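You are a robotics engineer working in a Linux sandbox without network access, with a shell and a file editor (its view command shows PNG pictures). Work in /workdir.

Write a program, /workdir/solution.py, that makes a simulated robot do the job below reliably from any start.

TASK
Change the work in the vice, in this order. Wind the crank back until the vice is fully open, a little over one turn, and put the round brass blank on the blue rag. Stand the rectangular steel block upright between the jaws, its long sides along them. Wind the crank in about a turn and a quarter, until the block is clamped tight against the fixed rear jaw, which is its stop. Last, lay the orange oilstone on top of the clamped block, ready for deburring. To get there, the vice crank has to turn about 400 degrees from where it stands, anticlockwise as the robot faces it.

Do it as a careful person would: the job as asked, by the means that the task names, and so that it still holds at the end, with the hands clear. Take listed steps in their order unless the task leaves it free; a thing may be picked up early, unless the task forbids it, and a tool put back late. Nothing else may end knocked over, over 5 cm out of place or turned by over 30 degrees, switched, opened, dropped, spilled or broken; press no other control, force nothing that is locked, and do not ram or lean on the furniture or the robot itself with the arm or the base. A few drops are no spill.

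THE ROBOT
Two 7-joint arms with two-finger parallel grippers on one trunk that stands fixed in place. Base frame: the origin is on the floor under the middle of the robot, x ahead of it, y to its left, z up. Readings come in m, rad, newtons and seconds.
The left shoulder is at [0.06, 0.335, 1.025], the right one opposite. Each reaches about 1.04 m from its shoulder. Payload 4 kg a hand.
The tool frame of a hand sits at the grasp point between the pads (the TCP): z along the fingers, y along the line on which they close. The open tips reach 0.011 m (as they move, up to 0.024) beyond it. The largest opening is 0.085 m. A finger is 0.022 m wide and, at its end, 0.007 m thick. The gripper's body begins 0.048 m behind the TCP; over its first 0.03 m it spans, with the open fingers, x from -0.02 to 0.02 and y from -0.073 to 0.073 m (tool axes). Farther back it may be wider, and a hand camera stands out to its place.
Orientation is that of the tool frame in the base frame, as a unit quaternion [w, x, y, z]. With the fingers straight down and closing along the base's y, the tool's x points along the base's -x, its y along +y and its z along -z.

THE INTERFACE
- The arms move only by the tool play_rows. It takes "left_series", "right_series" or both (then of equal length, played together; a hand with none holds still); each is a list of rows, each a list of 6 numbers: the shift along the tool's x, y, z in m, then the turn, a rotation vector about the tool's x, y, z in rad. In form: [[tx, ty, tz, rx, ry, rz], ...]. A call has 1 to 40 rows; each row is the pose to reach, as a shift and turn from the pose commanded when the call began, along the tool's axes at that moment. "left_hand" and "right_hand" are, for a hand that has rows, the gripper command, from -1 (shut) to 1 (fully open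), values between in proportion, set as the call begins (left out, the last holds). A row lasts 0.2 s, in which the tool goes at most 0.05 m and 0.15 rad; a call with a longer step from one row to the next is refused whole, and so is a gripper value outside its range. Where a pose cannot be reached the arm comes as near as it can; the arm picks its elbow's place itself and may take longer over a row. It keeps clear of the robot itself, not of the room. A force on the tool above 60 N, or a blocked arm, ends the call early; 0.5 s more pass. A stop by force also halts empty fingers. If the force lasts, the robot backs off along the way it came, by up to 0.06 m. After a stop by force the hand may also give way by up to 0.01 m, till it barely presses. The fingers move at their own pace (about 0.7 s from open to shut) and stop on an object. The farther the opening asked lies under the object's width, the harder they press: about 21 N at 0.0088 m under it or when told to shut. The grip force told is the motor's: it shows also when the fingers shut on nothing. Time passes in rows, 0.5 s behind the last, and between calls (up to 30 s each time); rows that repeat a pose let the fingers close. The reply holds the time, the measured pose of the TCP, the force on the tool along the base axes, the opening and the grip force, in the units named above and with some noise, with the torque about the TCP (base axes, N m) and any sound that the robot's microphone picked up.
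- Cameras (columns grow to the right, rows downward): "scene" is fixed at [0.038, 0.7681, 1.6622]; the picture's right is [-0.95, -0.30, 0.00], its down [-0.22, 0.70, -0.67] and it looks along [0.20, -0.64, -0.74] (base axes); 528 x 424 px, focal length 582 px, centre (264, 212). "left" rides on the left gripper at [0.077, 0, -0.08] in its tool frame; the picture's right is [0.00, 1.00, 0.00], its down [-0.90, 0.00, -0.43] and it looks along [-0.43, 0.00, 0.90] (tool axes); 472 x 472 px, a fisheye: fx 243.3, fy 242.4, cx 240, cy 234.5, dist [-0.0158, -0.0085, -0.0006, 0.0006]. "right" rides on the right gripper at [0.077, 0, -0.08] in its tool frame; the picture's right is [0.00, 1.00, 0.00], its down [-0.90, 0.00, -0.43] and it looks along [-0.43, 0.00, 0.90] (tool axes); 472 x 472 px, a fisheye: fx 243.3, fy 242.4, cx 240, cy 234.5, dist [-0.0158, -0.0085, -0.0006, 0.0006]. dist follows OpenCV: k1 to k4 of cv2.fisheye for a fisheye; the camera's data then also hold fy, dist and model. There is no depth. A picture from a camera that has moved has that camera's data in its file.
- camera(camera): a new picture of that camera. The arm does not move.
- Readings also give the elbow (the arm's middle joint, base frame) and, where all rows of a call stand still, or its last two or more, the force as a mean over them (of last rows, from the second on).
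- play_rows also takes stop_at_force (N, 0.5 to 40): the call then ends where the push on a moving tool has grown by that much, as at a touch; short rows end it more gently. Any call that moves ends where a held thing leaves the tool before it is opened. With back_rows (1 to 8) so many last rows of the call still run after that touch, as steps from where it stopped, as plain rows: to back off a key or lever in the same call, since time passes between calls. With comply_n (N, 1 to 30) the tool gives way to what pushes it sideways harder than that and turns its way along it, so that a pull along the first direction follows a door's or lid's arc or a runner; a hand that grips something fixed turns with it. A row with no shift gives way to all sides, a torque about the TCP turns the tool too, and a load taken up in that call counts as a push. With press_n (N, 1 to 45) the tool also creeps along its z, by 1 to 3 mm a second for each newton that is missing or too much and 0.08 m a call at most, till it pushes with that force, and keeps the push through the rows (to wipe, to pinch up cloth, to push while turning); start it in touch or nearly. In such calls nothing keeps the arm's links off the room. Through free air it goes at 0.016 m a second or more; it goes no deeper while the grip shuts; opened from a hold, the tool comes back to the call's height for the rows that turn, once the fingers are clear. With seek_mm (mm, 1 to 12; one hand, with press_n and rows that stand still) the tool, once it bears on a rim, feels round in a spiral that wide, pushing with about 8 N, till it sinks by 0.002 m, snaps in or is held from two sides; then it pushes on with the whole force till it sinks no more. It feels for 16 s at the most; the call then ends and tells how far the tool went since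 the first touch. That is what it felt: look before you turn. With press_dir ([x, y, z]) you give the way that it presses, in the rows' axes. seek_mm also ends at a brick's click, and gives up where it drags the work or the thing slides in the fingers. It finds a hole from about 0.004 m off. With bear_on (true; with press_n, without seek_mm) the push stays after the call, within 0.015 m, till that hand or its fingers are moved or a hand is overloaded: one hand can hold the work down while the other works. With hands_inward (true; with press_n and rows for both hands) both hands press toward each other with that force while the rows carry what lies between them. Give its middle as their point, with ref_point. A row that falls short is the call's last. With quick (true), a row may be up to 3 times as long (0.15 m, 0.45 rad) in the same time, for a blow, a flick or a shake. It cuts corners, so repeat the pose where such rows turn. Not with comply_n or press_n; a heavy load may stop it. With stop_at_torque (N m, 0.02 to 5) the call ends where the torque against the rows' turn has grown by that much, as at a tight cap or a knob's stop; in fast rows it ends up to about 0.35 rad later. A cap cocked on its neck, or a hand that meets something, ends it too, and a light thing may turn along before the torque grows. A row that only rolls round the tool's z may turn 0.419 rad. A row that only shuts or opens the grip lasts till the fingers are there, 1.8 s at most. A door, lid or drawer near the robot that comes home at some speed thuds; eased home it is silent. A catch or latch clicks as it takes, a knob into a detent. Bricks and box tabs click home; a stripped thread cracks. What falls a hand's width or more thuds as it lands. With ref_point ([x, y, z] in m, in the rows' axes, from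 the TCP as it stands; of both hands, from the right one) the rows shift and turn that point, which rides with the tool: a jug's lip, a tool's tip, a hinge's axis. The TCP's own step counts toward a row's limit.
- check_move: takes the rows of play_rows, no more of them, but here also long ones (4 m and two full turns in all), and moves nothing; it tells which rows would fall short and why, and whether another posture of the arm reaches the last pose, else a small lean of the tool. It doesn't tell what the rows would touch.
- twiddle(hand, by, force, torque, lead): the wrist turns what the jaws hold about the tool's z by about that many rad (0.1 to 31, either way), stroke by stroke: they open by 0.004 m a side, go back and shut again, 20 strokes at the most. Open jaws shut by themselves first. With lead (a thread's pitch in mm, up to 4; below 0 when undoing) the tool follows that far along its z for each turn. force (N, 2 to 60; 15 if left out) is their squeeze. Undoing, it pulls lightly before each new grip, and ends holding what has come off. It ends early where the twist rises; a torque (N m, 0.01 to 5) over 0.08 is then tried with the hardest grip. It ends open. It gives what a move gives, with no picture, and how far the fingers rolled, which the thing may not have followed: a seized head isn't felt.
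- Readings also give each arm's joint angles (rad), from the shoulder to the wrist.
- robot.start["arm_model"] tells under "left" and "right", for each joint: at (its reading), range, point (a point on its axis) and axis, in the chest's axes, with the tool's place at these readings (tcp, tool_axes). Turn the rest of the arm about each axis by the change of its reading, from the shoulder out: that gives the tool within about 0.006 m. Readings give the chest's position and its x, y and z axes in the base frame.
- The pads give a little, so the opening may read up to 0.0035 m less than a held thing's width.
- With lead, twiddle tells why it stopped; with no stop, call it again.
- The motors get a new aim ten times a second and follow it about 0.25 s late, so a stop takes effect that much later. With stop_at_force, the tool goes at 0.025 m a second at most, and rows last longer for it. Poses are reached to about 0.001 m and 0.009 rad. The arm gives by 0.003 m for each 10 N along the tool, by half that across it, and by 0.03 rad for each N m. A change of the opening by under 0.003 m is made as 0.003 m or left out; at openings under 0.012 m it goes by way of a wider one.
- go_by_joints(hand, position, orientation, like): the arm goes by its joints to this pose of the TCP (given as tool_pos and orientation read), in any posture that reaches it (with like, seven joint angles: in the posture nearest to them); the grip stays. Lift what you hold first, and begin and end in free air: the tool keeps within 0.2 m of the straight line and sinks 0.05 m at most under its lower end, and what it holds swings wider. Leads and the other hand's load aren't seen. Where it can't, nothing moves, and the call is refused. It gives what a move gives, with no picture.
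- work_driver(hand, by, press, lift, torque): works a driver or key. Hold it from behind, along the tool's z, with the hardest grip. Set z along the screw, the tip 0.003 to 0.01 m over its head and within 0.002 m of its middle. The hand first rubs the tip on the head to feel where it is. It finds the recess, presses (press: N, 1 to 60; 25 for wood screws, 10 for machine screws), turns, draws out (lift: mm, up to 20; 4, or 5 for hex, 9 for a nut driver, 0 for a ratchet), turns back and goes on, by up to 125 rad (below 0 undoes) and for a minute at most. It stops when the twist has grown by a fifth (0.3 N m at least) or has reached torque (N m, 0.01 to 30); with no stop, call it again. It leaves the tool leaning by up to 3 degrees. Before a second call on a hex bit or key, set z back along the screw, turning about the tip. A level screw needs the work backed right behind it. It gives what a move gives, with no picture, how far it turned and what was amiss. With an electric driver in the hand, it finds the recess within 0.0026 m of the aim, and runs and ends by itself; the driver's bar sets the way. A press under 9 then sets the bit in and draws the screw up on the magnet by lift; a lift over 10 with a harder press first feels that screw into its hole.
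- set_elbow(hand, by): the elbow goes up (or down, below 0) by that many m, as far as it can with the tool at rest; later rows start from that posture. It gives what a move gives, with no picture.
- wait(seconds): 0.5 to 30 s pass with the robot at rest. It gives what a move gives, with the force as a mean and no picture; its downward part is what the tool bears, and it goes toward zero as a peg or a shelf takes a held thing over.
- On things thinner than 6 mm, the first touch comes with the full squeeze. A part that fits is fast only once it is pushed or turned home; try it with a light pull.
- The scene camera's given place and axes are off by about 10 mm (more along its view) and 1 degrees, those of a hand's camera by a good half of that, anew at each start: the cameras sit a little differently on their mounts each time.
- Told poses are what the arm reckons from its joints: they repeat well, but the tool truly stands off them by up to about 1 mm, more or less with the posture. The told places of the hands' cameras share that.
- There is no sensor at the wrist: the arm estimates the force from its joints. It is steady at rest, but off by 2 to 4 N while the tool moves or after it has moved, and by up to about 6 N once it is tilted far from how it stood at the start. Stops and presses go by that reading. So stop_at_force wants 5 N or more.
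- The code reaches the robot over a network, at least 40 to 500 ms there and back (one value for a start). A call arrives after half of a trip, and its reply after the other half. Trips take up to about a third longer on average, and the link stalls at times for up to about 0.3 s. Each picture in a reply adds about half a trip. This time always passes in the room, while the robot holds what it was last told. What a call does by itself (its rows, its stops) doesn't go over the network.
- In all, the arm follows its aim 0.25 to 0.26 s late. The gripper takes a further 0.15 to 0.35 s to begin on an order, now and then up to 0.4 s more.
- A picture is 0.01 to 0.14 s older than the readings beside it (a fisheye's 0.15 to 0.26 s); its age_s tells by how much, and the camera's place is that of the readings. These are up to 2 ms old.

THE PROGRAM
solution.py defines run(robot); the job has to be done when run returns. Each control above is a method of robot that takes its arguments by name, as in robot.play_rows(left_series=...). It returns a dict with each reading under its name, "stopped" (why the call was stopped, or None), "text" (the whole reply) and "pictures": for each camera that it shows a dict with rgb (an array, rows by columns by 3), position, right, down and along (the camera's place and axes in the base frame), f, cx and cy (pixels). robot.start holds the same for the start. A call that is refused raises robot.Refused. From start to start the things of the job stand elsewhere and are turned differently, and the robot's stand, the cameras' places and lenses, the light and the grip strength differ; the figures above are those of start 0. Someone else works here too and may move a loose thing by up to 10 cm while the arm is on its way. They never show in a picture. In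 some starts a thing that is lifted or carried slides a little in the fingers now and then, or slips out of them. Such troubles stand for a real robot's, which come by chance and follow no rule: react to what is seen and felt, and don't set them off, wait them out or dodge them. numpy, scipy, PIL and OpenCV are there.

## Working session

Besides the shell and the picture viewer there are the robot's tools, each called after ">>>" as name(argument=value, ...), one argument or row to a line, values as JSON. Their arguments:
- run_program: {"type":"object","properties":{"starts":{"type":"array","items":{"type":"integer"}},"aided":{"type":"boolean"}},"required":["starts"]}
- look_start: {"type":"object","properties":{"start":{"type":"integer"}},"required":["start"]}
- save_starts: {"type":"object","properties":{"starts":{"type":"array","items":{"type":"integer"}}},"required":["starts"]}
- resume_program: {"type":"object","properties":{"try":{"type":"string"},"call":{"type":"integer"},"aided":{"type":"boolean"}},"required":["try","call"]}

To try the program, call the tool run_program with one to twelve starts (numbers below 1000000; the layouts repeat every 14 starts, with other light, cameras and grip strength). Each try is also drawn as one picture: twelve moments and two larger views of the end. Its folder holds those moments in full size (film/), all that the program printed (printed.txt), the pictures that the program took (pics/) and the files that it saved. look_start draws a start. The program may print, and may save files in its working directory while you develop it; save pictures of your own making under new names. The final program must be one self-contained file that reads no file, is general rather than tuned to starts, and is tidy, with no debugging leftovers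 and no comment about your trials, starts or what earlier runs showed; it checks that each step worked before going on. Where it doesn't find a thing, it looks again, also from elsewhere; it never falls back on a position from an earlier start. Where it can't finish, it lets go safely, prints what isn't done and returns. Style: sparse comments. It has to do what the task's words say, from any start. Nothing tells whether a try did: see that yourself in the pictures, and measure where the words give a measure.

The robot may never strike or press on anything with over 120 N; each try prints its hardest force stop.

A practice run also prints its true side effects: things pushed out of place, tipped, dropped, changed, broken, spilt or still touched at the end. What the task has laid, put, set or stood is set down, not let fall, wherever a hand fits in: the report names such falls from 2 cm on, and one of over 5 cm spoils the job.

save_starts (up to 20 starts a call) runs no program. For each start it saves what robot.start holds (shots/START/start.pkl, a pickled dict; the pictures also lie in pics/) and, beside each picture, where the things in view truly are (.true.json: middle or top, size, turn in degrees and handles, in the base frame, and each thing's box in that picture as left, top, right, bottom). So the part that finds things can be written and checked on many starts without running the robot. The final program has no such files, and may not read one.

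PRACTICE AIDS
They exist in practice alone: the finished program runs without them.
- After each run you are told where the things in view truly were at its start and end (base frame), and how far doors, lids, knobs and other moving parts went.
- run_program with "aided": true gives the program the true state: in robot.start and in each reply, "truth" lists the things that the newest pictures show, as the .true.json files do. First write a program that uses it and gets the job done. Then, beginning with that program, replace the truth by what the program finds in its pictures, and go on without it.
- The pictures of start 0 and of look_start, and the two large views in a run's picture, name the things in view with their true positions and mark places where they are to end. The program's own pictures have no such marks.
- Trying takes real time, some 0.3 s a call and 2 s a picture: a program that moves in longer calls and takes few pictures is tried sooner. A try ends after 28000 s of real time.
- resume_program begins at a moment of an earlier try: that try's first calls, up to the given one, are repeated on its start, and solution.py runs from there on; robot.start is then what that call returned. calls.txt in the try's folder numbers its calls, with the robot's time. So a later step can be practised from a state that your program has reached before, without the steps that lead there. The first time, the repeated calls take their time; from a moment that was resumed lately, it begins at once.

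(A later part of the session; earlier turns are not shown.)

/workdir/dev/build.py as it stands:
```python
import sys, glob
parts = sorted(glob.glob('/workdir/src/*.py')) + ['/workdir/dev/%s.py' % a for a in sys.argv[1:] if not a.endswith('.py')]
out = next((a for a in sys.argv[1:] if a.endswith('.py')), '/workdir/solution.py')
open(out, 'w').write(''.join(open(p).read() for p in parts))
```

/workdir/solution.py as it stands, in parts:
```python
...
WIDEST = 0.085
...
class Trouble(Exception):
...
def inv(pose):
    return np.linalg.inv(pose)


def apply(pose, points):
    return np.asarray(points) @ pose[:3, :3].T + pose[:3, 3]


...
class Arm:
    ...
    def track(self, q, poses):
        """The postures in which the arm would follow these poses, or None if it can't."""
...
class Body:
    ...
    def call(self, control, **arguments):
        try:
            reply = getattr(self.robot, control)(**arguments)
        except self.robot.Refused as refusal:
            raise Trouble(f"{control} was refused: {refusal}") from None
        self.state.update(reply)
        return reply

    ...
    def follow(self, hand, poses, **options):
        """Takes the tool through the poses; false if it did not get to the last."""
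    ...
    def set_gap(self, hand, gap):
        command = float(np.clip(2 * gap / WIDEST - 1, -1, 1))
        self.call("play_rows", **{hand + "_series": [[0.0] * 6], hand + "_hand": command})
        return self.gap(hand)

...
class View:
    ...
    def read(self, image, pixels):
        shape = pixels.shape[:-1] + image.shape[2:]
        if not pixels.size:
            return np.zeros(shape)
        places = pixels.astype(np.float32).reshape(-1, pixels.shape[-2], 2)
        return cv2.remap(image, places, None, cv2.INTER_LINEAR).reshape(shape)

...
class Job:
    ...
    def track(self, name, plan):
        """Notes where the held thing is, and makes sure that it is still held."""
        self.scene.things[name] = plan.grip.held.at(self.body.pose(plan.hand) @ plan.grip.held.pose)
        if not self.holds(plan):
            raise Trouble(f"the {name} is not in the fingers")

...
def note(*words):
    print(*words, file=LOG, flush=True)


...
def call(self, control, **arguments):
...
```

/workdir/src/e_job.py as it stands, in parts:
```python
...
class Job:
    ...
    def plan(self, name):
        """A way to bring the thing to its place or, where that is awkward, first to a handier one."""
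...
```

```bash
cd /workdir/dev && export OMP_NUM_THREADS=1 OPENBLAS_NUM_THREADS=1 && cat aided.py log.py && (python3 mock.py 0 1 2 3 4 5 6 > /tmp/m1.txt 2>&1 & python3 mock.py 7 8 9 10 11 12 13 > /tmp/m2.txt 2>&1; wait); cut -c1-260 /tmp/m1.txt /tmp/m2.txt
```

```text
# ---------------------------------------------------------------- dev: perception from the truth (mock only)
TRUE = {}
NAMES = {"blank": "short brass blank", "block": "milled steel block", "stone": "oilstone", "tin": "scrap tin"}


class View:
    def __init__(self, picture, camera, body):
        self.camera = camera
        self.tool, self.gap = (body.pose(camera), body.gap(camera)) if camera in HANDS else (None, None)


class Eyes:
    def __init__(self, scene):
        self.scene = scene

    def spot_vice(self, view):
        j = TRUE["vice jaws"]
        self.scene.vice = shift(j["top"][0], j["top"][1], 0.86) @ turn(z=np.radians(j["yaw"] + 90))
        return True

    def measure_vice(self, views):
        return [h for h in HANDS if sum(v.camera == h for v in views) >= 3]

    def read_crank(self, views): return True
    def unmoved(self, name, view): return True
    def review(self, names, view): pass
    def confirm(self, name, view): return self.find(name, [view])
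    def burrs(self, pose, view): return 5.0 if pose[:3, 2] @ self.sight("block", [view]).pose[:3, 2] > 0 else 1.5
    def in_hand(self, name, view, held): return held
    def rag_around(self, pose, views): return 1.0 * (np.linalg.norm(pose[:2, 3] - self.scene.rag[:2]) < 0.05)

    def sight(self, name, views, tumbled=False):
        t = TRUE[NAMES[name]]
        return SHAPES[name].at(np.array(t["pose"]) if "pose" in t else shift(*t["centre"]) @ turn(z=np.radians(t["yaw"])))

    def find(self, name, views, tumbled=False):
        if name == "rag":
            self.scene.rag = np.array(TRUE["blue rag"]["centre"])
        else:
            self.scene.things[name] = self.sight(name, views)
        return True


# ---------------------------------------------------------------- dev: logging
import pickle
import time
import traceback
TRUE = globals().get("TRUE", {})
LONG = {"blank": "short brass blank", "block": "milled steel block", "stone": "oilstone", "tin": "scrap tin"}
LOG = open("log.txt", "w")
SHOTS = [0]


def note(*words):
    print(*words, file=LOG, flush=True)


def absorb(reply):
    for t in reply.get("truth") or []:
        old = TRUE.get(t["name"])
        if old and "centre" in t and "moves" not in t and "offcut" not in t["name"] and np.linalg.norm(np.subtract(old["centre"], t["centre"])) > 0.003:
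            note("   truth:", t["name"], old["centre"], old.get("yaw"), "->", t["centre"], t.get("yaw"), t.get("tilt"))
        TRUE[t["name"]] = t


_call, _init, _view = Body.call, Body.__init__, View.__init__


def call(self, control, **arguments):
    self.count += 1
    reply = _call(self, control, **arguments)
    absorb(reply)
    hand = arguments.get("hand") or next((h for h in HANDS if h + "_series" in arguments), None)
    brief = {k.replace("_series", ""): (len(v) if k.endswith("series") else round(v, 2) if isinstance(v, float) else v) for k, v in arguments.items() if k not in ("like", "position", "orientation")}
    extra = [l for l in reply["text"].split("\n") if l and not l.startswith(("left_", "right_", "chest", "clock", "truth", "left joints", "right joints", "stopped"))] if control != "camera" else ""
    note(self.count, self.state["clock"], control.replace("play_rows", ""), brief, *(("p", self.state[hand + "_tool_pos"], "F", self.state[hand + "_wrist_force"], "gap", self.gap(hand), self.state[hand + "_grip_force"]) if hand else ()),
         "crank %s" % TRUE.get("vice crank", {}).get("now") if TRUE else "", (reply["stopped"] or "")[:70], str(extra)[:200] if extra else "")
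    return reply


def init(self, robot):
    self.count = 0
    absorb(robot.start)
    _init(self, robot)


def view(self, picture, camera, body):
    _view(self, picture, camera, body)
    stack = [f.name for f in traceback.extract_stack() if f.name not in ("view", "picture", "wrapped", "<listcomp>", "<genexpr>", "<module>", "run", "look", "look_at")]
    pickle.dump(dict(pic=picture, cam=camera, tool=self.tool, gap=self.gap, truth=dict(TRUE), tag=stack[-4:], call=body.count, mounts=body.mounts, scene={**vars(JOB[0].scene), "things": {n: t.pose for n, t in JOB[0].scene.things.items()}}), open("shot%03d.pkl" % SHOTS[0], "wb"))
    note("   shot", SHOTS[0], camera, stack[-3:])
    SHOTS[0] += 1


JOB, _job = [], Job.__init__


def job(self, robot):
    JOB.append(self)
    _job(self, robot)


Body.call, Body.__init__, View.__init__, Job.__init__ = call, init, view, job


def told(scene, name, thing):
    local = inv(scene.vice) @ thing.pose
    out = "%s yaw %.0f zz %.2f" % ((local[:3, 3] * 1e3).round().astype(int).tolist(), np.degrees(heading(local)), local[2, 2])
    t = TRUE.get(LONG[name])
    if t:
        out += " ERR %s %.1f" % (((thing.pose[:3, 3] - t["centre"]) @ scene.vice[:3, :3] * 1e3).round(1).tolist(), np.degrees(wrap(heading(thing.pose) - np.radians(t["yaw"]), np.pi)))
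    return out


def trace(cls, names):
    for name in [n for n in names if hasattr(cls, n)]:
        def wrapped(self, *a, _f=getattr(cls, name), _n=name, **k):
            t = time.process_time()
            label = [x if isinstance(x, (str, int)) else round(x, 2) for x in a if isinstance(x, (str, int, float))]
            if cls is Job:
                note(">", _n, *label)
            try:
                out = _f(self, *a, **k)
            except Trouble as e:
                note("!", _n, e)
                raise
            except Exception:
                note("!!", traceback.format_exc(limit=-4))
                raise
            t = "%.1fs" % (time.process_time() - t)
            if _n in ("transfer", "onward"):
                note("   plan", *(out and (out.hand, out.grip.width, "open", round(out.grip.opening, 3), "tilt", np.round(np.degrees(np.arccos([-out.grip.pose[2, 2] * .99999, -out.place[2, 2] * .99999]))),
                     "dz", round(out.grip.pose[2, 3] - self.scene.things[a[1]].pose[2, 3], 4), "way", len(out.way), "cost %.2f" % out.grip.cost) or (None,)), t)
            elif _n == "stroke":
                note("   angle %.1f" % np.degrees(self.scene.crank), "tool z", (self.body.pose(a[0])[:3, 2] @ self.scene.vice[:3, :3]).round(2))
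            elif _n == "sight":
                rated = out and hasattr(self, "rate") and self.rate(a[0], a[1], out)
                note("   sight", a[0], len(a[1]), out and told(self.scene, a[0], out), rated and "m %.0f e %.2f t %.2f" % (rated.merit, rated.edges, rated.tint), t)
            elif _n == "in_hand":
                note("   in_hand", "kept" if out is a[2] else "%s pitch %.1f" % (((out.pose - a[2].pose)[:3, 3] * 1e3).round(1).tolist(), np.degrees(rotvec(out.pose @ inv(a[2].pose))[1])), told(self.scene, a[0], out.at(a[1].tool @ out.pose)), t)
            elif _n in ("spot_vice", "measure_vice") and cls is Eyes:
                j = TRUE.get("vice jaws")
                e = inv(shift(j["top"][0], j["top"][1], 0.86) @ turn(z=np.radians(j["yaw"] + 90))) @ self.scene.vice if j and out else None
                note("  ", _n, out, out and self.scene.vice[:3, 3].round(4), "" if e is None else "ERR %s %.2f" % ((e[:3, 3] * 1e3).round(1).tolist(), np.degrees(heading(e))), t)
            elif _n == "read_crank" and cls is Eyes:
                note("   read_crank", out, "%.1f" % np.degrees(self.scene.crank), t)
            elif _n == "find_rag":
                note("   find_rag", out, out and self.scene.rag.round(3), TRUE.get("blue rag", {}).get("centre"), t)
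            elif _n in ("crank_hand", "rag_around", "unmoved", "lower", "admits", "in_place"):
                note("  ", _n, bool(out) if _n == "admits" else out, t)
            elif cls is not Job and float(t[:-1]) > 1.5:
                note("   slow", _n, t)
            return out
        setattr(cls, name, wrapped)


trace(Job, ("survey", "search", "read_crank", "locate", "wind", "stroke", "clamp", "hover", "take", "convey", "set_down", "lower", "put_back", "let_go", "bring", "check", "in_place"))
trace(Planner, ("transfer", "onward", "admits", "crank_hand", "route", "viewpoint"))
trace(Eyes, ("spot_vice", "measure_vice", "read_crank", "find_rag", "rag_around", "sight", "in_hand", "unmoved"))
Done.
== 0 21s left 0.05 0.074 [10. 10.] dz 0.0204 way 17 c | left 0.05 0.074 [0. 0.] dz 0.0096 way 17 cos | left 0.04 0.064 [0. 0.] dz 0.0352 way 13 cos | right 0.028 0.04 [0. 0.] dz 0.0155 way 21 co |
Done.
== 1 14s left 0.05 0.074 [0. 0.] dz 0.0096 way 17 cos | right 0.04 0.064 [0. 0.] dz 0.0352 way 15 co | right 0.028 0.052 [0. 0.] dz 0.0155 way 19 c |
Done.
== 2 15s right 0.05 0.074 [0. 0.] dz 0.0096 way 17 co | right 0.04 0.064 [0. 0.] dz 0.0352 way 17 co | right 0.028 0.052 [0. 0.] dz 0.0155 way 22 c |
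Done.
== 3 20s right 0.05 0.074 [0. 0.] dz 0.0096 way 17 co | right 0.04 0.064 [0. 0.] dz 0.0352 way 26 co | right 0.028 0.052 [22. 20.] dz 0.0195 way 40 |
Done.
== 4 16s left 0.05 0.074 [0. 0.] dz 0.0096 way 17 cos | right 0.04 0.064 [9. 0.] dz 0.0351 way 14 co | right 0.028 0.052 [0. 0.] dz 0.0185 way 18 c | right 0.028 0.052 [0. 0.] dz 0.0155 way 18 c |
Done.
== 5 15s left 0.05 0.074 [0. 0.] dz 0.0096 way 17 cos | right 0.04 0.064 [0. 0.] dz 0.0352 way 15 co | right 0.028 0.04 [0. 0.] dz 0.0155 way 15 co |
Done.
== 6 17s left 0.05 0.074 [0. 0.] dz 0.0096 way 17 cos | right 0.04 0.064 [10. 10.] dz 0.037 way 16 c | right 0.028 0.04 [0. 0.] dz 0.0155 way 15 co |
Done.
== 7 14s left 0.05 0.074 [0. 0.] dz 0.0096 way 17 cos | left 0.04 0.064 [0. 0.] dz 0.0352 way 15 cos | right 0.028 0.052 [20. 20.] dz 0.0177 way 15 |
Done.
== 8 14s left 0.05 0.074 [0. 0.] dz 0.0096 way 17 cos | left 0.04 0.064 [0. 0.] dz 0.0352 way 15 cos | right 0.028 0.052 [0. 0.] dz 0.0155 way 15 c |
Done.
== 9 14s right 0.05 0.074 [0. 0.] dz 0.0096 way 17 co | right 0.04 0.064 [0. 0.] dz 0.0352 way 21 co | right 0.028 0.052 [0. 0.] dz 0.0155 way 22 c |
Done.
== 10 21s right 0.05 0.074 [0. 0.] dz 0.0096 way 17 co | right 0.07 0.085 [10. 10.] dz 0.0146 way 16 | right 0.028 0.052 [20. 20.] dz 0.0177 way 41 |
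Done.
== 11 22s left 0.05 0.074 [0. 0.] dz 0.0096 way 17 cos | left 0.04 0.064 [0. 0.] dz 0.0352 way 15 cos | right 0.028 0.052 [20. 20.] dz 0.0177 way 32 |
Done.
== 12 18s left 0.05 0.074 [0. 0.] dz 0.0096 way 17 cos | left 0.04 0.064 [0. 0.] dz 0.0352 way 15 cos | left 0.028 0.052 [9. 0.] dz 0.0203 way 20 co | left 0.028 0.052 [9. 0.] dz 0.0183 way 20 co |
Done.
== 13 16s left 0.05 0.074 [10. 10.] dz 0.0094 way 17 c | right 0.04 0.064 [10. 10.] dz 0.037 way 15 c | right 0.028 0.052 [0. 0.] dz 0.0155 way 16 c |
```

```bash
cd /workdir/dev && cat > drop.py <<'EOF'


# ---------------------------------------------------------------- dev: lets each thing go once on its way, to try the recovery
_convey, DROPPED, RNG, TRIES = Job.convey, set(), np.random.default_rng(), {}


def convey(self, name, plan):
    if name in DROPPED:
        return _convey(self, name, plan)
    DROPPED.add(name)
    k = int(RNG.integers(3, min(11, len(plan.way) - 2)))
    if not self.body.follow(plan.hand, plan.way[:k]):
        self.track(name, plan)
        raise Trouble("blocked")
    note("DROP", name, k, len(plan.way), (apply(inv(self.scene.vice), (self.body.aim[plan.hand] @ plan.grip.held.pose)[:3, 3]) * 1e3).round())
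    self.body.follow(plan.hand, plan.way[k:k + 2], **{plan.hand + "_hand": float(min(1, 2 * (plan.grip.width + 0.014) / WIDEST - 1))})
    self.body.call("wait", seconds=0.6)
    self.body.set_gap(plan.hand, 0)
    self.track(name, plan)
    return _convey(self, name, plan._replace(way=plan.way[k + 2:]))


_bring = Job.bring


def bring(self, name):
    TRIES[name] = TRIES.get(name, 0) + 1
    if TRIES[name] > 5:
        note("GIVE UP", name)
        print("GIVE UP", name)
        self.done.add("check")
        if name == "block":
            self.done |= {"clamp", "stone"}
        return
    _bring(self, name)


Job.convey, Job.bring = convey, bring
EOF
cat story.sh stats.py brief.sh; cd .. && python3 dev/build.py log drop && python3 -c "import ast;ast.parse(open('/workdir/solution.py').read())"
```

```text
# story.sh run name : what happened to a thing
awk -v n="$2" '/^> bring/{f=($3==n)} f' $1/log.txt | grep -E "^DROP|^!|truth:|sight $2|plan|in_hand|lower|admits|unmoved|in_place (True|False)|^> bring|stopped|GIVE" | grep -v "^> lower\|^! pick\|^! bring" | sed -E 's/ [0-9.]+s$//; s/milled steel //; s/short brass //; s/ crank [0-9.]+//; s/stopped in row/STOP/' | cut -c1-${3:-140}
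import sys,re,glob,numpy as np,collections
S=collections.defaultdict(list)
for r in sys.argv[1:]:
    ctx=''
    for l in open(r+'/log.txt'):
        if l.startswith('   shot'): ctx=re.findall(r"'(\w+)'",l)[-1]
        m=re.match(r'   sight (\w+) (\d+) (.*)',l)
        if m:
            if m[3].startswith('None'): print(r[-7:],'MISS',m[1],m[2],ctx); continue
            e=re.search(r'ERR \[(.*?)\] (\S+)',l); q=re.search(r'm (\S+) e (\S+) t (\S+)',l)
            S[m[1],ctx].append([np.hypot(*eval(e[1])[:2]) if e else 0,abs(float(e[2])) if e and m[1]!='tin' else 0,*map(float,q.groups())])
        if l.startswith('   in_hand') and ('kept' in l or max(map(abs,eval(re.search(r'\[.*?\]',l)[0])))>4 or abs(float(re.search(r'pitch (\S+)',l)[1]))>3): print(r[-7:],l.strip()[:110])
        if l.startswith('   measure_vice'): e=re.search(r'ERR \[(.*?)\] (\S+)',l); e and S['vice',''].append([np.linalg.norm(eval(e[1])),abs(float(e[2])),l.count("'")/2,0,0])
        if l.startswith(('!','   lower False','   admits False','   unmoved False','   in_place False')) or re.match(r'   rag_around 0',l): print(r[-7:],l.strip()[:110])
for k,v in sorted(S.items()):
    v=np.array(v); print(k,len(v),'max err %.1f mm %.1f deg; min m %.0f e %.2f t %.2f'%(*v[:,:2].max(0),*v[:,2:].min(0)))
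#!/bin/bash
# brief.sh run-dir... : the perception and trouble lines of the logs
for r in "$@"; do echo "== $r"; grep -E '^(!|   (sight|in_hand|spot_vice|measure_vice|read_crank|find_rag|rag_around|unmoved|lower|admits|plan|slow))' $r/log.txt | cut -c1-150; done
```

>>> run_program(
  starts=[42,43,44,45,46,47,48,49],
  aided=true,
)

```text
start 42: the program ran to its end; ended at 1491 s after 476 calls; force stops 0; side effects: oilstone on the floor; oilstone was dropped, not set down; picture: runs/016_start42/film.png
truly, at the start (base frame, m): vice crank middle [0.242, 0.154, 0.907], turned to 399.6 degrees (shut 0.0, open 3312.0); short brass blank middle [0.355, 0.193, 0.925], turned 180.0 degrees; blue rag middle [0.366, 0.43, 0.863], its own corners [[0.259, 0.521, 0.863], [0.279, 0.323, 0.866], [0.475, 0.34, 0.864], [0.458, 0.536, 0.863]], 100% lying open; milled steel block middle [0.352, 0.28, 0.89], turned 79.0 degrees; vice jaws top [0.352, 0.17, 0.905], turned -90.0 degrees; oilstone middle [0.429, 0.069, 0.872], turned -1.0 degrees; gauge lever middle [0.361, 0.676, 1.157], turned to 0.0 degrees (shut 0.0, open 70.0); vice jaw middle [0.317, 0.17, 0.922], slid to 0.0056 (shut -0.002, open 0.046); gauge on button middle [0.382, 0.712, 1.093], slid to -0.0 (shut 0.0, open 0.004); gauge zero button middle [0.382, 0.748, 1.093], slid to -0.0 (shut 0.0, open 0.004); gauge probe middle [0.415, 0.73, 1.055], slid to 0.0 (shut 0.0, open 0.105); scrap tin middle [0.63, 0.12, 0.89], turned -90.0 degrees; cleaner timer middle [0.515, 0.488, 0.9], turned to -45.0 degrees (shut -45.0, open 45.0); cleaner lid middle [0.634, 0.44, 1.031], turned to -0.0 degrees (shut 0.0, open 104.0); cleaner start button middle [0.522, 0.378, 0.902], slid to -0.0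 (shut 0.0, open 0.004); cleaner power switch middle [0.517, 0.536, 0.898], turned to -22.0 degrees (shut -22.0, open 22.0)
truly, at the end (base frame, m): vice crank middle [0.242, 0.145, 0.884], turned to 459.4 degrees (shut 0.0, open 3312.0); short brass blank middle [0.368, 0.431, 0.882], turned -90.0 degrees; blue rag middle [0.366, 0.43, 0.863], its own corners [[0.259, 0.521, 0.863], [0.279, 0.323, 0.866], [0.475, 0.341, 0.864], [0.458, 0.536, 0.863]], 100% lying open; milled steel block middle [0.355, 0.17, 0.935], turned 90.0 degrees; vice jaws top [0.352, 0.17, 0.905], turned -90.0 degrees; oilstone middle [0.308, -0.265, 0.014], turned -76.0 degrees; gauge probe middle [0.415, 0.73, 1.055], slid to 0.0 (shut 0.0, open 0.105)
truly, parts that move: vice crank turns from 0 (shut) to 3312 (open) degrees: 399.6 at the start, -0 to 459.4 on the way, 459.4 at the end; gauge lever turns from 0 (shut) to 70 (open) degrees: 0 at the start, 0 to 0 on the way, 0 at the end; vice jaw slides from -2 (shut) to 46 (open) mm: 5.6 at the start, 0 to 6.4 on the way, 6.4 at the end; gauge on button slides from 0 (shut) to 4 (open) mm: -0 at the start, -0 to -0 on the way, -0 at the end; gauge zero button slides from 0 (shut) to 4 (open) mm: -0 at the start, -0 to -0 on the way, -0 at the end; gauge probe slides from 0 (shut) to 105 (open) mm: 0 at the start, 0 to 0 on the way, 0 at the end; cleaner timer turns from -45 (shut) to 45 (open) degrees: -45 at the start, -45 to -45 on the way, -45 at the end; cleaner lid turns from 0 (shut) to 104 (open) degrees: -0 at the start, -0 to -0 on the way, -0 at the end
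Could not yet put the blank on the rag: the blank is not in the fingers
Could not yet stand the block between the jaws: the block is not in the fingers
Could not yet lay the oilstone on the block: the stone is not in the fingers
Could not yet lay the oilstone on the block: the stone is not to be seen
Could not yet lay the oilstone on the block: the stone is not to be seen
Could not yet lay the oilstone on the block: the stone is not to be seen
Could not yet lay the oilstone on the block: the stone is not to be seen
GIVE UP stone
Done.

start 43: the program ran to its end; ended at 1205 s after 445 calls; force stops 0; side effects: none; picture: runs/016_start43/film.png
truly, at the start (base frame, m): vice crank middle [0.351, -0.063, 0.907], turned to 399.6 degrees (shut 0.0, open 3312.0); short brass blank middle [0.458, -0.114, 0.925], turned 135.0 degrees; blue rag middle [0.634, 0.045, 0.863], its own corners [[0.622, 0.185, 0.863], [0.497, 0.031, 0.866], [0.647, -0.095, 0.864], [0.774, 0.055, 0.863]], 100% lying open; milled steel block middle [0.623, -0.223, 0.89], turned 34.0 degrees; vice jaws top [0.44, -0.129, 0.905], turned -135.0 degrees; oilstone middle [0.525, -0.061, 0.872], turned 124.0 degrees; vice jaw middle [0.415, -0.104, 0.922], slid to 0.0056 (shut -0.002, open 0.046)
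truly, at the end (base frame, m): vice crank middle [0.345, -0.069, 0.884], turned to 458.1 degrees (shut 0.0, open 3312.0); short brass blank middle [0.631, 0.05, 0.882], turned 2.0 degrees; blue rag middle [0.634, 0.045, 0.863], its own corners [[0.622, 0.185, 0.863], [0.497, 0.031, 0.866], [0.647, -0.095, 0.864], [0.774, 0.055, 0.863]], 100% lying open; milled steel block middle [0.443, -0.13, 0.935], turned -135.0 degrees; oilstone middle [0.444, -0.13, 0.979], turned -135.0 degrees
truly, parts that move: vice crank turns from 0 (shut) to 3312 (open) degrees: 399.6 at the start, 0.2 to 458.2 on the way, 458.1 at the end; vice jaw slides from -2 (shut) to 46 (open) mm: 5.6 at the start, 0 to 6.4 on the way, 6.4 at the end; cleaner stop button slides from 0 (shut) to 4 (open) mm: -0 at the start, -0 to -0 on the way, -0 at the end; cleaner start button slides from 0 (shut) to 4 (open) mm: -0 at the start, -0 to -0 on the way, -0 at the end; cleaner timer turns from -45 (shut) to 45 (open) degrees: -45 at the start, -45 to -45 on the way, -45 at the end; cleaner lid turns from 0 (shut) to 104 (open) degrees: -0 at the start, -0 to -0 on the way, -0 at the end; cleaner power switch turns from -22 (shut) to 22 (open) degrees: -22 at the start, -22 to -22 on the way, -22 at the end; gauge lever turns from 0 (shut) to 70 (open) degrees: 0 at the start, 0 to 0 on the way, 0 at the end
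Could not yet put the blank on the rag: the blank is not in the fingers
Could not yet stand the block between the jaws: the block is not in the fingers
Could not yet stand the block between the jaws: the block is not yet in its place
Could not yet stand the block between the jaws: the block is not yet in its place
Could not yet lay the oilstone on the block: the stone is not in the fingers
Done.

start 44: the program ran to its end; ended at 785 s after 336 calls; force stops 0; side effects: none; picture: runs/016_start44/film.png
truly, at the start (base frame, m): vice crank middle [0.316, -0.027, 0.907], turned to 399.6 degrees (shut 0.0, open 3312.0); short brass blank middle [0.423, -0.079, 0.925], turned 135.0 degrees; blue rag middle [0.598, 0.08, 0.863], its own corners [[0.587, 0.221, 0.863], [0.461, 0.066, 0.866], [0.612, -0.059, 0.864], [0.738, 0.091, 0.863]], 100% lying open; milled steel block middle [0.591, -0.177, 0.89], turned -33.0 degrees; vice jaws top [0.404, -0.093, 0.905], turned -135.0 degrees; oilstone middle [0.433, -0.248, 0.872], turned -40.0 degrees; vice jaw middle [0.38, -0.069, 0.922], slid to 0.0056 (shut -0.002, open 0.046); scrap tin middle [0.566, -0.325, 0.89], turned -135.0 degrees; steel offcut middle [0.553, -0.338, 0.868], turned -135.0 degrees; steel offcut middle [0.583, -0.33, 0.869], turned -135.0 degrees
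truly, at the end (base frame, m): vice crank middle [0.309, -0.033, 0.884], turned to 458.4 degrees (shut 0.0, open 3312.0); short brass blank middle [0.594, 0.088, 0.882], turned -30.0 degrees; blue rag middle [0.598, 0.08, 0.863], its own corners [[0.587, 0.221, 0.863], [0.461, 0.066, 0.866], [0.612, -0.059, 0.864], [0.738, 0.091, 0.863]], 100% lying open; milled steel block middle [0.408, -0.095, 0.935], turned 45.0 degrees; vice jaws top [0.404, -0.093, 0.905], turned -135.0 degrees; oilstone middle [0.409, -0.094, 0.977], turned -135.0 degrees
truly, parts that move: vice crank turns from 0 (shut) to 3312 (open) degrees: 399.6 at the start, 0.1 to 458.5 on the way, 458.4 at the end; vice jaw slides from -2 (shut) to 46 (open) mm: 5.6 at the start, 0 to 6.4 on the way, 6.4 at the end; cleaner stop button slides from 0 (shut) to 4 (open) mm: -0 at the start, -0 to -0 on the way, -0 at the end; cleaner start button slides from 0 (shut) to 4 (open) mm: -0 at the start, -0 to -0 on the way, -0 at the end; cleaner timer turns from -45 (shut) to 45 (open) degrees: -45 at the start, -45 to -45 on the way, -45 at the end; cleaner lid turns from 0 (shut) to 104 (open) degrees: -0 at the start, -0 to -0 on the way, -0 at the end; cleaner power switch turns from -22 (shut) to 22 (open) degrees: -22 at the start, -22 to -22 on the way, -22 at the end; gauge probe slides from 0 (shut) to 105 (open) mm: 0 at the start, 0 to 0 on the way, 0 at the end
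Could not yet put the blank on the rag: the blank is not in the fingers
Could not yet stand the block between the jaws: the block is not in the fingers
Could not yet lay the oilstone on the block: the stone is not in the fingers
Done.

start 45: the program ran to its end; ended at 1590 s after 449 calls; force stops 0; side effects: none; picture: runs/016_start45/film.png
truly, at the start (base frame, m): vice crank middle [0.316, -0.027, 0.907], turned to 399.6 degrees (shut 0.0, open 3312.0); short brass blank middle [0.423, -0.079, 0.925], turned 135.0 degrees; blue rag middle [0.598, 0.081, 0.863], its own corners [[0.587, 0.221, 0.863], [0.461, 0.066, 0.866], [0.612, -0.059, 0.864], [0.738, 0.091, 0.863]], 100% lying open; milled steel block middle [0.611, -0.229, 0.89], turned -106.0 degrees; vice jaws top [0.404, -0.093, 0.905], turned -135.0 degrees; oilstone middle [0.654, -0.408, 0.872], turned 60.0 degrees; vice jaw middle [0.38, -0.069, 0.922], slid to 0.0056 (shut -0.002, open 0.046); emergency stop middle [0.616, -0.354, 1.335], slid to 0.0 (shut 0.0, open 0.008); shut button middle [0.698, -0.294, 1.335], slid to -0.0 (shut 0.0, open 0.004); cleaner stop button middle [0.647, -0.091, 0.902], slid to -0.0 (shut 0.0, open 0.004); gauge lever middle [0.768, 0.259, 1.157], turned to 0.0 degrees (shut 0.0, open 70.0); cleaner start button middle [0.671, -0.066, 0.902], slid to -0.0 (shut 0.0, open 0.004); scrap tin middle [0.566, -0.325, 0.89], turned -135.0 degrees; open button middle [0.736, -0.255, 1.335], slid to -0.0 (shut 0.0, open 0.004)
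truly, at the end (base frame, m): vice crank middle [0.309, -0.033, 0.884], turned to 459.7 degrees (shut 0.0, open 3312.0); short brass blank middle [0.6, 0.084, 0.882], turned 119.0 degrees; blue rag middle [0.598, 0.08, 0.863], its own corners [[0.586, 0.22, 0.863], [0.46, 0.066, 0.866], [0.611, -0.06, 0.864], [0.738, 0.091, 0.863]], 100% lying open; milled steel block middle [0.407, -0.095, 0.935], turned 45.0 degrees; vice jaws top [0.404, -0.093, 0.905], turned -135.0 degrees; oilstone middle [0.604, -0.323, 0.932], turned 58.0 degrees
truly, parts that move: vice crank turns from 0 (shut) to 3312 (open) degrees: 399.6 at the start, 0.3 to 459.7 on the way, 459.7 at the end; vice jaw slides from -2 (shut) to 46 (open) mm: 5.6 at the start, 0 to 6.4 on the way, 6.4 at the end; emergency stop slides from 0 (shut) to 8 (open) mm: 0 at the start, 0 to 0 on the way, 0 at the end; shut button slides from 0 (shut) to 4 (open) mm: -0 at the start, -0 to -0 on the way, -0 at the end; cleaner stop button slides from 0 (shut) to 4 (open) mm: -0 at the start, -0 to -0 on the way, -0 at the end; gauge lever turns from 0 (shut) to 70 (open) degrees: 0 at the start, 0 to 0 on the way, 0 at the end; cleaner start button slides from 0 (shut) to 4 (open) mm: -0 at the start, -0 to -0 on the way, -0 at the end; open button slides from 0 (shut) to 4 (open) mm: -0 at the start, -0 to -0 on the way, -0 at the end
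Could not yet put the blank on the rag: the blank is not in the fingers
Could not yet stand the block between the jaws: the block is not in the fingers
Could not yet lay the oilstone on the block: the stone is not in the fingers
Could not yet lay the oilstone on the block: the stone is not to be seen
Could not yet lay the oilstone on the block: the stone is not to be seen
Could not yet lay the oilstone on the block: the stone is not to be seen
Could not yet lay the oilstone on the block: the stone is not to be seen
GIVE UP stone
Done.

start 46: the program ran to its end; ended at 1667 s after 592 calls; force stops 0; side effects: vice block tipped; picture: runs/016_start46/film.png
truly, at the start (base frame, m): vice crank middle [0.392, -0.146, 0.907], turned to 399.6 degrees (shut 0.0, open 3312.0); short brass blank middle [0.505, -0.107, 0.925], turned 180.0 degrees; blue rag middle [0.516, 0.13, 0.863], its own corners [[0.409, 0.221, 0.863], [0.429, 0.023, 0.866], [0.625, 0.04, 0.864], [0.608, 0.236, 0.863]], 100% lying open; milled steel block middle [0.67, -0.035, 0.89], turned -60.0 degrees; vice jaws top [0.502, -0.13, 0.905], turned -90.0 degrees; oilstone middle [0.669, -0.145, 0.872], turned 15.0 degrees; gauge lever middle [0.511, 0.376, 1.157], turned to 0.0 degrees (shut 0.0, open 70.0); vice jaw middle [0.467, -0.13, 0.922], slid to 0.0056 (shut -0.002, open 0.046); gauge on button middle [0.532, 0.412, 1.093], slid to -0.0 (shut 0.0, open 0.004); gauge zero button middle [0.532, 0.448, 1.093], slid to -0.0 (shut 0.0, open 0.004); gauge probe middle [0.565, 0.43, 1.055], slid to 0.0 (shut 0.0, open 0.105); cleaner start button middle [0.672, 0.078, 0.902], slid to -0.0 (shut 0.0, open 0.004); cleaner stop button middle [0.672, 0.043, 0.902], slid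 to -0.0 (shut 0.0, open 0.004); cleaner timer middle [0.665, 0.188, 0.9], turned to -45.0 degrees (shut -45.0, open 45.0); cleaner power switch middle [0.667, 0.236, 0.898], turned to -22.0 degrees (shut -22.0, open 22.0); cleaner lid middle [0.784, 0.14, 1.031], turned to -0.0 degrees (shut 0.0, open 104.0)
truly, at the end (base frame, m): vice crank middle [0.392, -0.155, 0.886], turned to 453.8 degrees (shut 0.0, open 3312.0); short brass blank middle [0.552, 0.174, 0.882], turned -121.0 degrees; blue rag middle [0.521, 0.158, 0.866], its own corners [[0.412, 0.232, 0.863], [0.467, 0.207, 0.868], [0.633, 0.102, 0.87], [0.611, 0.236, 0.863]], 69% lying open; milled steel block middle [0.505, -0.13, 0.935], turned 90.0 degrees; vice jaws top [0.502, -0.13, 0.905], turned -90.0 degrees; oilstone middle [0.506, -0.129, 0.977], turned 90.0 degrees; gauge lever middle [0.511, 0.376, 1.157], turned to 0.0 degrees (shut 0.0, open 70.0); gauge probe middle [0.565, 0.43, 1.055], slid to 0.0 (shut 0.0, open 0.105); height gauge middle [0.59, 0.43, 1.047], turned -90.0 degrees
truly, parts that move: vice crank turns from 0 (shut) to 3312 (open) degrees: 399.6 at the start, 0 to 454.2 on the way, 453.8 at the end; gauge lever turns from 0 (shut) to 70 (open) degrees: 0 at the start, 0 to 0 on the way, 0 at the end; vice jaw slides from -2 (shut) to 46 (open) mm: 5.6 at the start, 0 to 6.3 on the way, 6.3 at the end; gauge on button slides from 0 (shut) to 4 (open) mm: -0 at the start, -0 to -0 on the way, -0 at the end; gauge zero button slides from 0 (shut) to 4 (open) mm: -0 at the start, -0 to -0 on the way, -0 at the end; gauge probe slides from 0 (shut) to 105 (open) mm: 0 at the start, 0 to 0 on the way, 0 at the end; cleaner start button slides from 0 (shut) to 4 (open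) mm: -0 at the start, -0 to -0 on the way, -0 at the end; cleaner stop button slides from 0 (shut) to 4 (open) mm: -0 at the start, -0 to -0 on the way, -0 at the end
Could not yet put the blank on the rag: the blank is not in the fingers
Could not yet put the blank on the rag: the blank is not yet in its place
Could not yet stand the block between the jaws: the block is not in the fingers
Could not yet stand the block between the jaws: the block is not yet in its place
Could not yet stand the block between the jaws: the block is not yet in its place
Could not yet stand the block between the jaws: the block is not yet in its place
Could not yet lay the oilstone on the block: the stone is not in the fingers
Done.

start 47: the program ran to its end; ended at 980 s after 364 calls; force stops 0; side effects: none; picture: runs/016_start47/film.png
truly, at the start (base frame, m): vice crank middle [0.386, -0.027, 0.907], turned to 399.6 degrees (shut 0.0, open 3312.0); short brass blank middle [0.494, -0.079, 0.925], turned 135.0 degrees; blue rag middle [0.669, 0.08, 0.863], its own corners [[0.657, 0.221, 0.863], [0.532, 0.066, 0.866], [0.682, -0.059, 0.864], [0.809, 0.091, 0.863]], 100% lying open; milled steel block middle [0.668, -0.182, 0.89], turned 112.0 degrees; vice jaws top [0.475, -0.093, 0.905], turned -135.0 degrees; oilstone middle [0.616, -0.121, 0.872], turned -130.0 degrees; vice jaw middle [0.451, -0.069, 0.922], slid to 0.0056 (shut -0.002, open 0.046); scrap tin middle [0.636, -0.325, 0.89], turned -135.0 degrees; steel offcut middle [0.654, -0.33, 0.869], turned -135.0 degrees
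truly, at the end (base frame, m): vice crank middle [0.38, -0.033, 0.884], turned to 458.4 degrees (shut 0.0, open 3312.0); short brass blank middle [0.665, 0.089, 0.882], turned 124.0 degrees; blue rag middle [0.67, 0.081, 0.863], its own corners [[0.659, 0.221, 0.863], [0.531, 0.068, 0.866], [0.682, -0.059, 0.864], [0.81, 0.091, 0.863]], 100% lying open; milled steel block middle [0.477, -0.096, 0.935], turned 45.0 degrees; vice jaws top [0.475, -0.093, 0.905], turned -135.0 degrees; oilstone middle [0.475, -0.098, 0.977], turned -135.0 degrees
truly, parts that move: vice crank turns from 0 (shut) to 3312 (open) degrees: 399.6 at the start, 0 to 458.4 on the way, 458.4 at the end; vice jaw slides from -2 (shut) to 46 (open) mm: 5.6 at the start, 0 to 6.4 on the way, 6.4 at the end; cleaner stop button slides from 0 (shut) to 4 (open) mm: -0 at the start, -0 to -0 on the way, -0 at the end; cleaner start button slides from 0 (shut) to 4 (open) mm: -0 at the start, -0 to -0 on the way, -0 at the end; cleaner timer turns from -45 (shut) to 45 (open) degrees: -45 at the start, -45 to -45 on the way, -45 at the end; cleaner lid turns from 0 (shut) to 104 (open) degrees: -0 at the start, -0 to -0 on the way, -0 at the end; cleaner power switch turns from -22 (shut) to 22 (open) degrees: -22 at the start, -22 to -22 on the way, -22 at the end; gauge probe slides from 0 (shut) to 105 (open) mm: 0 at the start, 0 to 0 on the way, 0 at the end
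Could not yet put the blank on the rag: the blank is not in the fingers
Could not yet stand the block between the jaws: the block is not in the fingers
Could not yet lay the oilstone on the block: the stone is not in the fingers
Done.

start 48: the program ran to its end; ended at 1107 s after 434 calls; force stops 0; side effects: none; picture: runs/016_start48/film.png
truly, at the start (base frame, m): vice crank middle [0.351, -0.062, 0.907], turned to 399.6 degrees (shut 0.0, open 3312.0); short brass blank middle [0.458, -0.114, 0.925], turned 135.0 degrees; blue rag middle [0.634, 0.045, 0.863], its own corners [[0.622, 0.185, 0.863], [0.497, 0.031, 0.866], [0.647, -0.095, 0.864], [0.774, 0.055, 0.863]], 100% lying open; milled steel block middle [0.617, -0.163, 0.89], turned -63.0 degrees; vice jaws top [0.44, -0.129, 0.905], turned -135.0 degrees; oilstone middle [0.541, -0.296, 0.872], turned -114.0 degrees; vice jaw middle [0.415, -0.104, 0.922], slid to 0.0056 (shut -0.002, open 0.046); scrap tin middle [0.601, -0.361, 0.89], turned -135.0 degrees; steel offcut middle [0.619, -0.365, 0.869], turned -135.0 degrees; cleaner stop button middle [0.682, -0.126, 0.902], slid to -0.0 (shut 0.0, open 0.004); cleaner start button middle [0.707, -0.101, 0.902], slid to -0.0 (shut 0.0, open 0.004)
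truly, at the end (base frame, m): vice crank middle [0.345, -0.069, 0.885], turned to 457.7 degrees (shut 0.0, open 3312.0); short brass blank middle [0.637, 0.044, 0.882], turned 150.0 degrees; blue rag middle [0.659, 0.066, 0.863], its own corners [[0.668, 0.207, 0.863], [0.521, 0.073, 0.865], [0.649, -0.074, 0.864], [0.799, 0.056, 0.863]], 100% lying open; milled steel block middle [0.441, -0.131, 0.935], turned 45.0 degrees; vice jaws top [0.44, -0.129, 0.905], turned -135.0 degrees; oilstone middle [0.442, -0.131, 0.977], turned -135.0 degrees
truly, parts that move: vice crank turns from 0 (shut) to 3312 (open) degrees: 399.6 at the start, 0 to 457.7 on the way, 457.7 at the end; vice jaw slides from -2 (shut) to 46 (open) mm: 5.6 at the start, 0 to 6.4 on the way, 6.4 at the end; cleaner stop button slides from 0 (shut) to 4 (open) mm: -0 at the start, -0 to -0 on the way, -0 at the end; cleaner start button slides from 0 (shut) to 4 (open) mm: -0 at the start, -0 to -0 on the way, -0 at the end; cleaner timer turns from -45 (shut) to 45 (open) degrees: -45 at the start, -45 to -45 on the way, -45 at the end; cleaner lid turns from 0 (shut) to 104 (open) degrees: -0 at the start, -0 to -0 on the way, -0 at the end; cleaner power switch turns from -22 (shut) to 22 (open) degrees: -22 at the start, -22 to -22 on the way, -22 at the end; gauge lever turns from 0 (shut) to 70 (open) degrees: 0 at the start, 0 to 0 on the way, 0 at the end
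Could not yet put the blank on the rag: the blank is not in the fingers
Could not yet stand the block between the jaws: the block has been moved
Could not yet stand the block between the jaws: the block is not in the fingers
Could not yet stand the block between the jaws: the block is not yet in its place
Could not yet lay the oilstone on the block: the stone is not in the fingers
Done.

start 49: the program ran to its end; ended at 1181 s after 425 calls; force stops 0; side effects: none; picture: runs/016_start49/film.png
truly, at the start (base frame, m): vice crank middle [0.292, 0.254, 0.907], turned to 399.6 degrees (shut 0.0, open 3312.0); short brass blank middle [0.405, 0.293, 0.925], turned 180.0 degrees; blue rag middle [0.416, 0.53, 0.863], its own corners [[0.309, 0.621, 0.863], [0.329, 0.423, 0.866], [0.525, 0.44, 0.864], [0.508, 0.636, 0.863]], 100% lying open; milled steel block middle [0.608, 0.338, 0.89], turned 88.0 degrees; vice jaws top [0.402, 0.27, 0.905], turned -90.0 degrees; oilstone middle [0.602, 0.206, 0.872], turned 92.0 degrees; vice jaw middle [0.367, 0.27, 0.922], slid to 0.0056 (shut -0.002, open 0.046); gauge lever middle [0.411, 0.776, 1.157], turned to 0.0 degrees (shut 0.0, open 70.0); cleaner stop button middle [0.572, 0.443, 0.902], slid to -0.0 (shut 0.0, open 0.004); cleaner start button middle [0.572, 0.478, 0.902], slid to -0.0 (shut 0.0, open 0.004); gauge on button middle [0.432, 0.812, 1.093], slid to -0.0 (shut 0.0, open 0.004); cleaner lid middle [0.684, 0.54, 1.031], turned to -0.0 degrees (shut 0.0, open 104.0); cleaner timer middle [0.565, 0.588, 0.9], turned to -45.0 degrees (shut -45.0, open 45.0); scrap tin middle [0.68, 0.22, 0.89], turned -90.0 degrees; steel offcut middle [0.664, 0.229, 0.871], turned -90.0 degrees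; steel offcut middle [0.68, 0.202, 0.868], turned -90.0 degrees
truly, at the end (base frame, m): vice crank middle [0.292, 0.245, 0.884], turned to 458.1 degrees (shut 0.0, open 3312.0); short brass blank middle [0.417, 0.531, 0.882], turned -179.0 degrees; blue rag middle [0.415, 0.538, 0.863], its own corners [[0.312, 0.633, 0.863], [0.323, 0.434, 0.866], [0.519, 0.443, 0.864], [0.511, 0.64, 0.863]], 100% lying open; milled steel block middle [0.405, 0.27, 0.935], turned 90.0 degrees; vice jaws top [0.402, 0.27, 0.905], turned -90.0 degrees; oilstone middle [0.405, 0.27, 0.977], turned -90.0 degrees; gauge lever middle [0.411, 0.776, 1.157], turned to 0.0 degrees (shut 0.0, open 70.0); gauge on button middle [0.432, 0.812, 1.093], slid to -0.0 (shut 0.0, open 0.004)
truly, parts that move: vice crank turns from 0 (shut) to 3312 (open) degrees: 399.6 at the start, 0.2 to 458.2 on the way, 458.1 at the end; vice jaw slides from -2 (shut) to 46 (open) mm: 5.6 at the start, 0 to 6.4 on the way, 6.4 at the end; gauge lever turns from 0 (shut) to 70 (open) degrees: 0 at the start, 0 to 0 on the way, 0 at the end; cleaner stop button slides from 0 (shut) to 4 (open) mm: -0 at the start, -0 to -0 on the way, -0 at the end; cleaner start button slides from 0 (shut) to 4 (open) mm: -0 at the start, -0 to -0 on the way, -0 at the end; gauge on button slides from 0 (shut) to 4 (open) mm: -0 at the start, -0 to -0 on the way, -0 at the end; cleaner lid turns from 0 (shut) to 104 (open) degrees: -0 at the start, -0 to -0 on the way, -0 at the end; cleaner timer turns from -45 (shut) to 45 (open) degrees: -45 at the start, -45 to -45 on the way, -45 at the end
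Could not yet put the blank on the rag: the blank is not in the fingers
Could not yet stand the block between the jaws: the block is not in the fingers
Could not yet stand the block between the jaws: the block is not in the fingers
Could not yet lay the oilstone on the block: the stone is not in the fingers
Could not yet lay the oilstone on the block: the stone is not in the fingers
Done.
```

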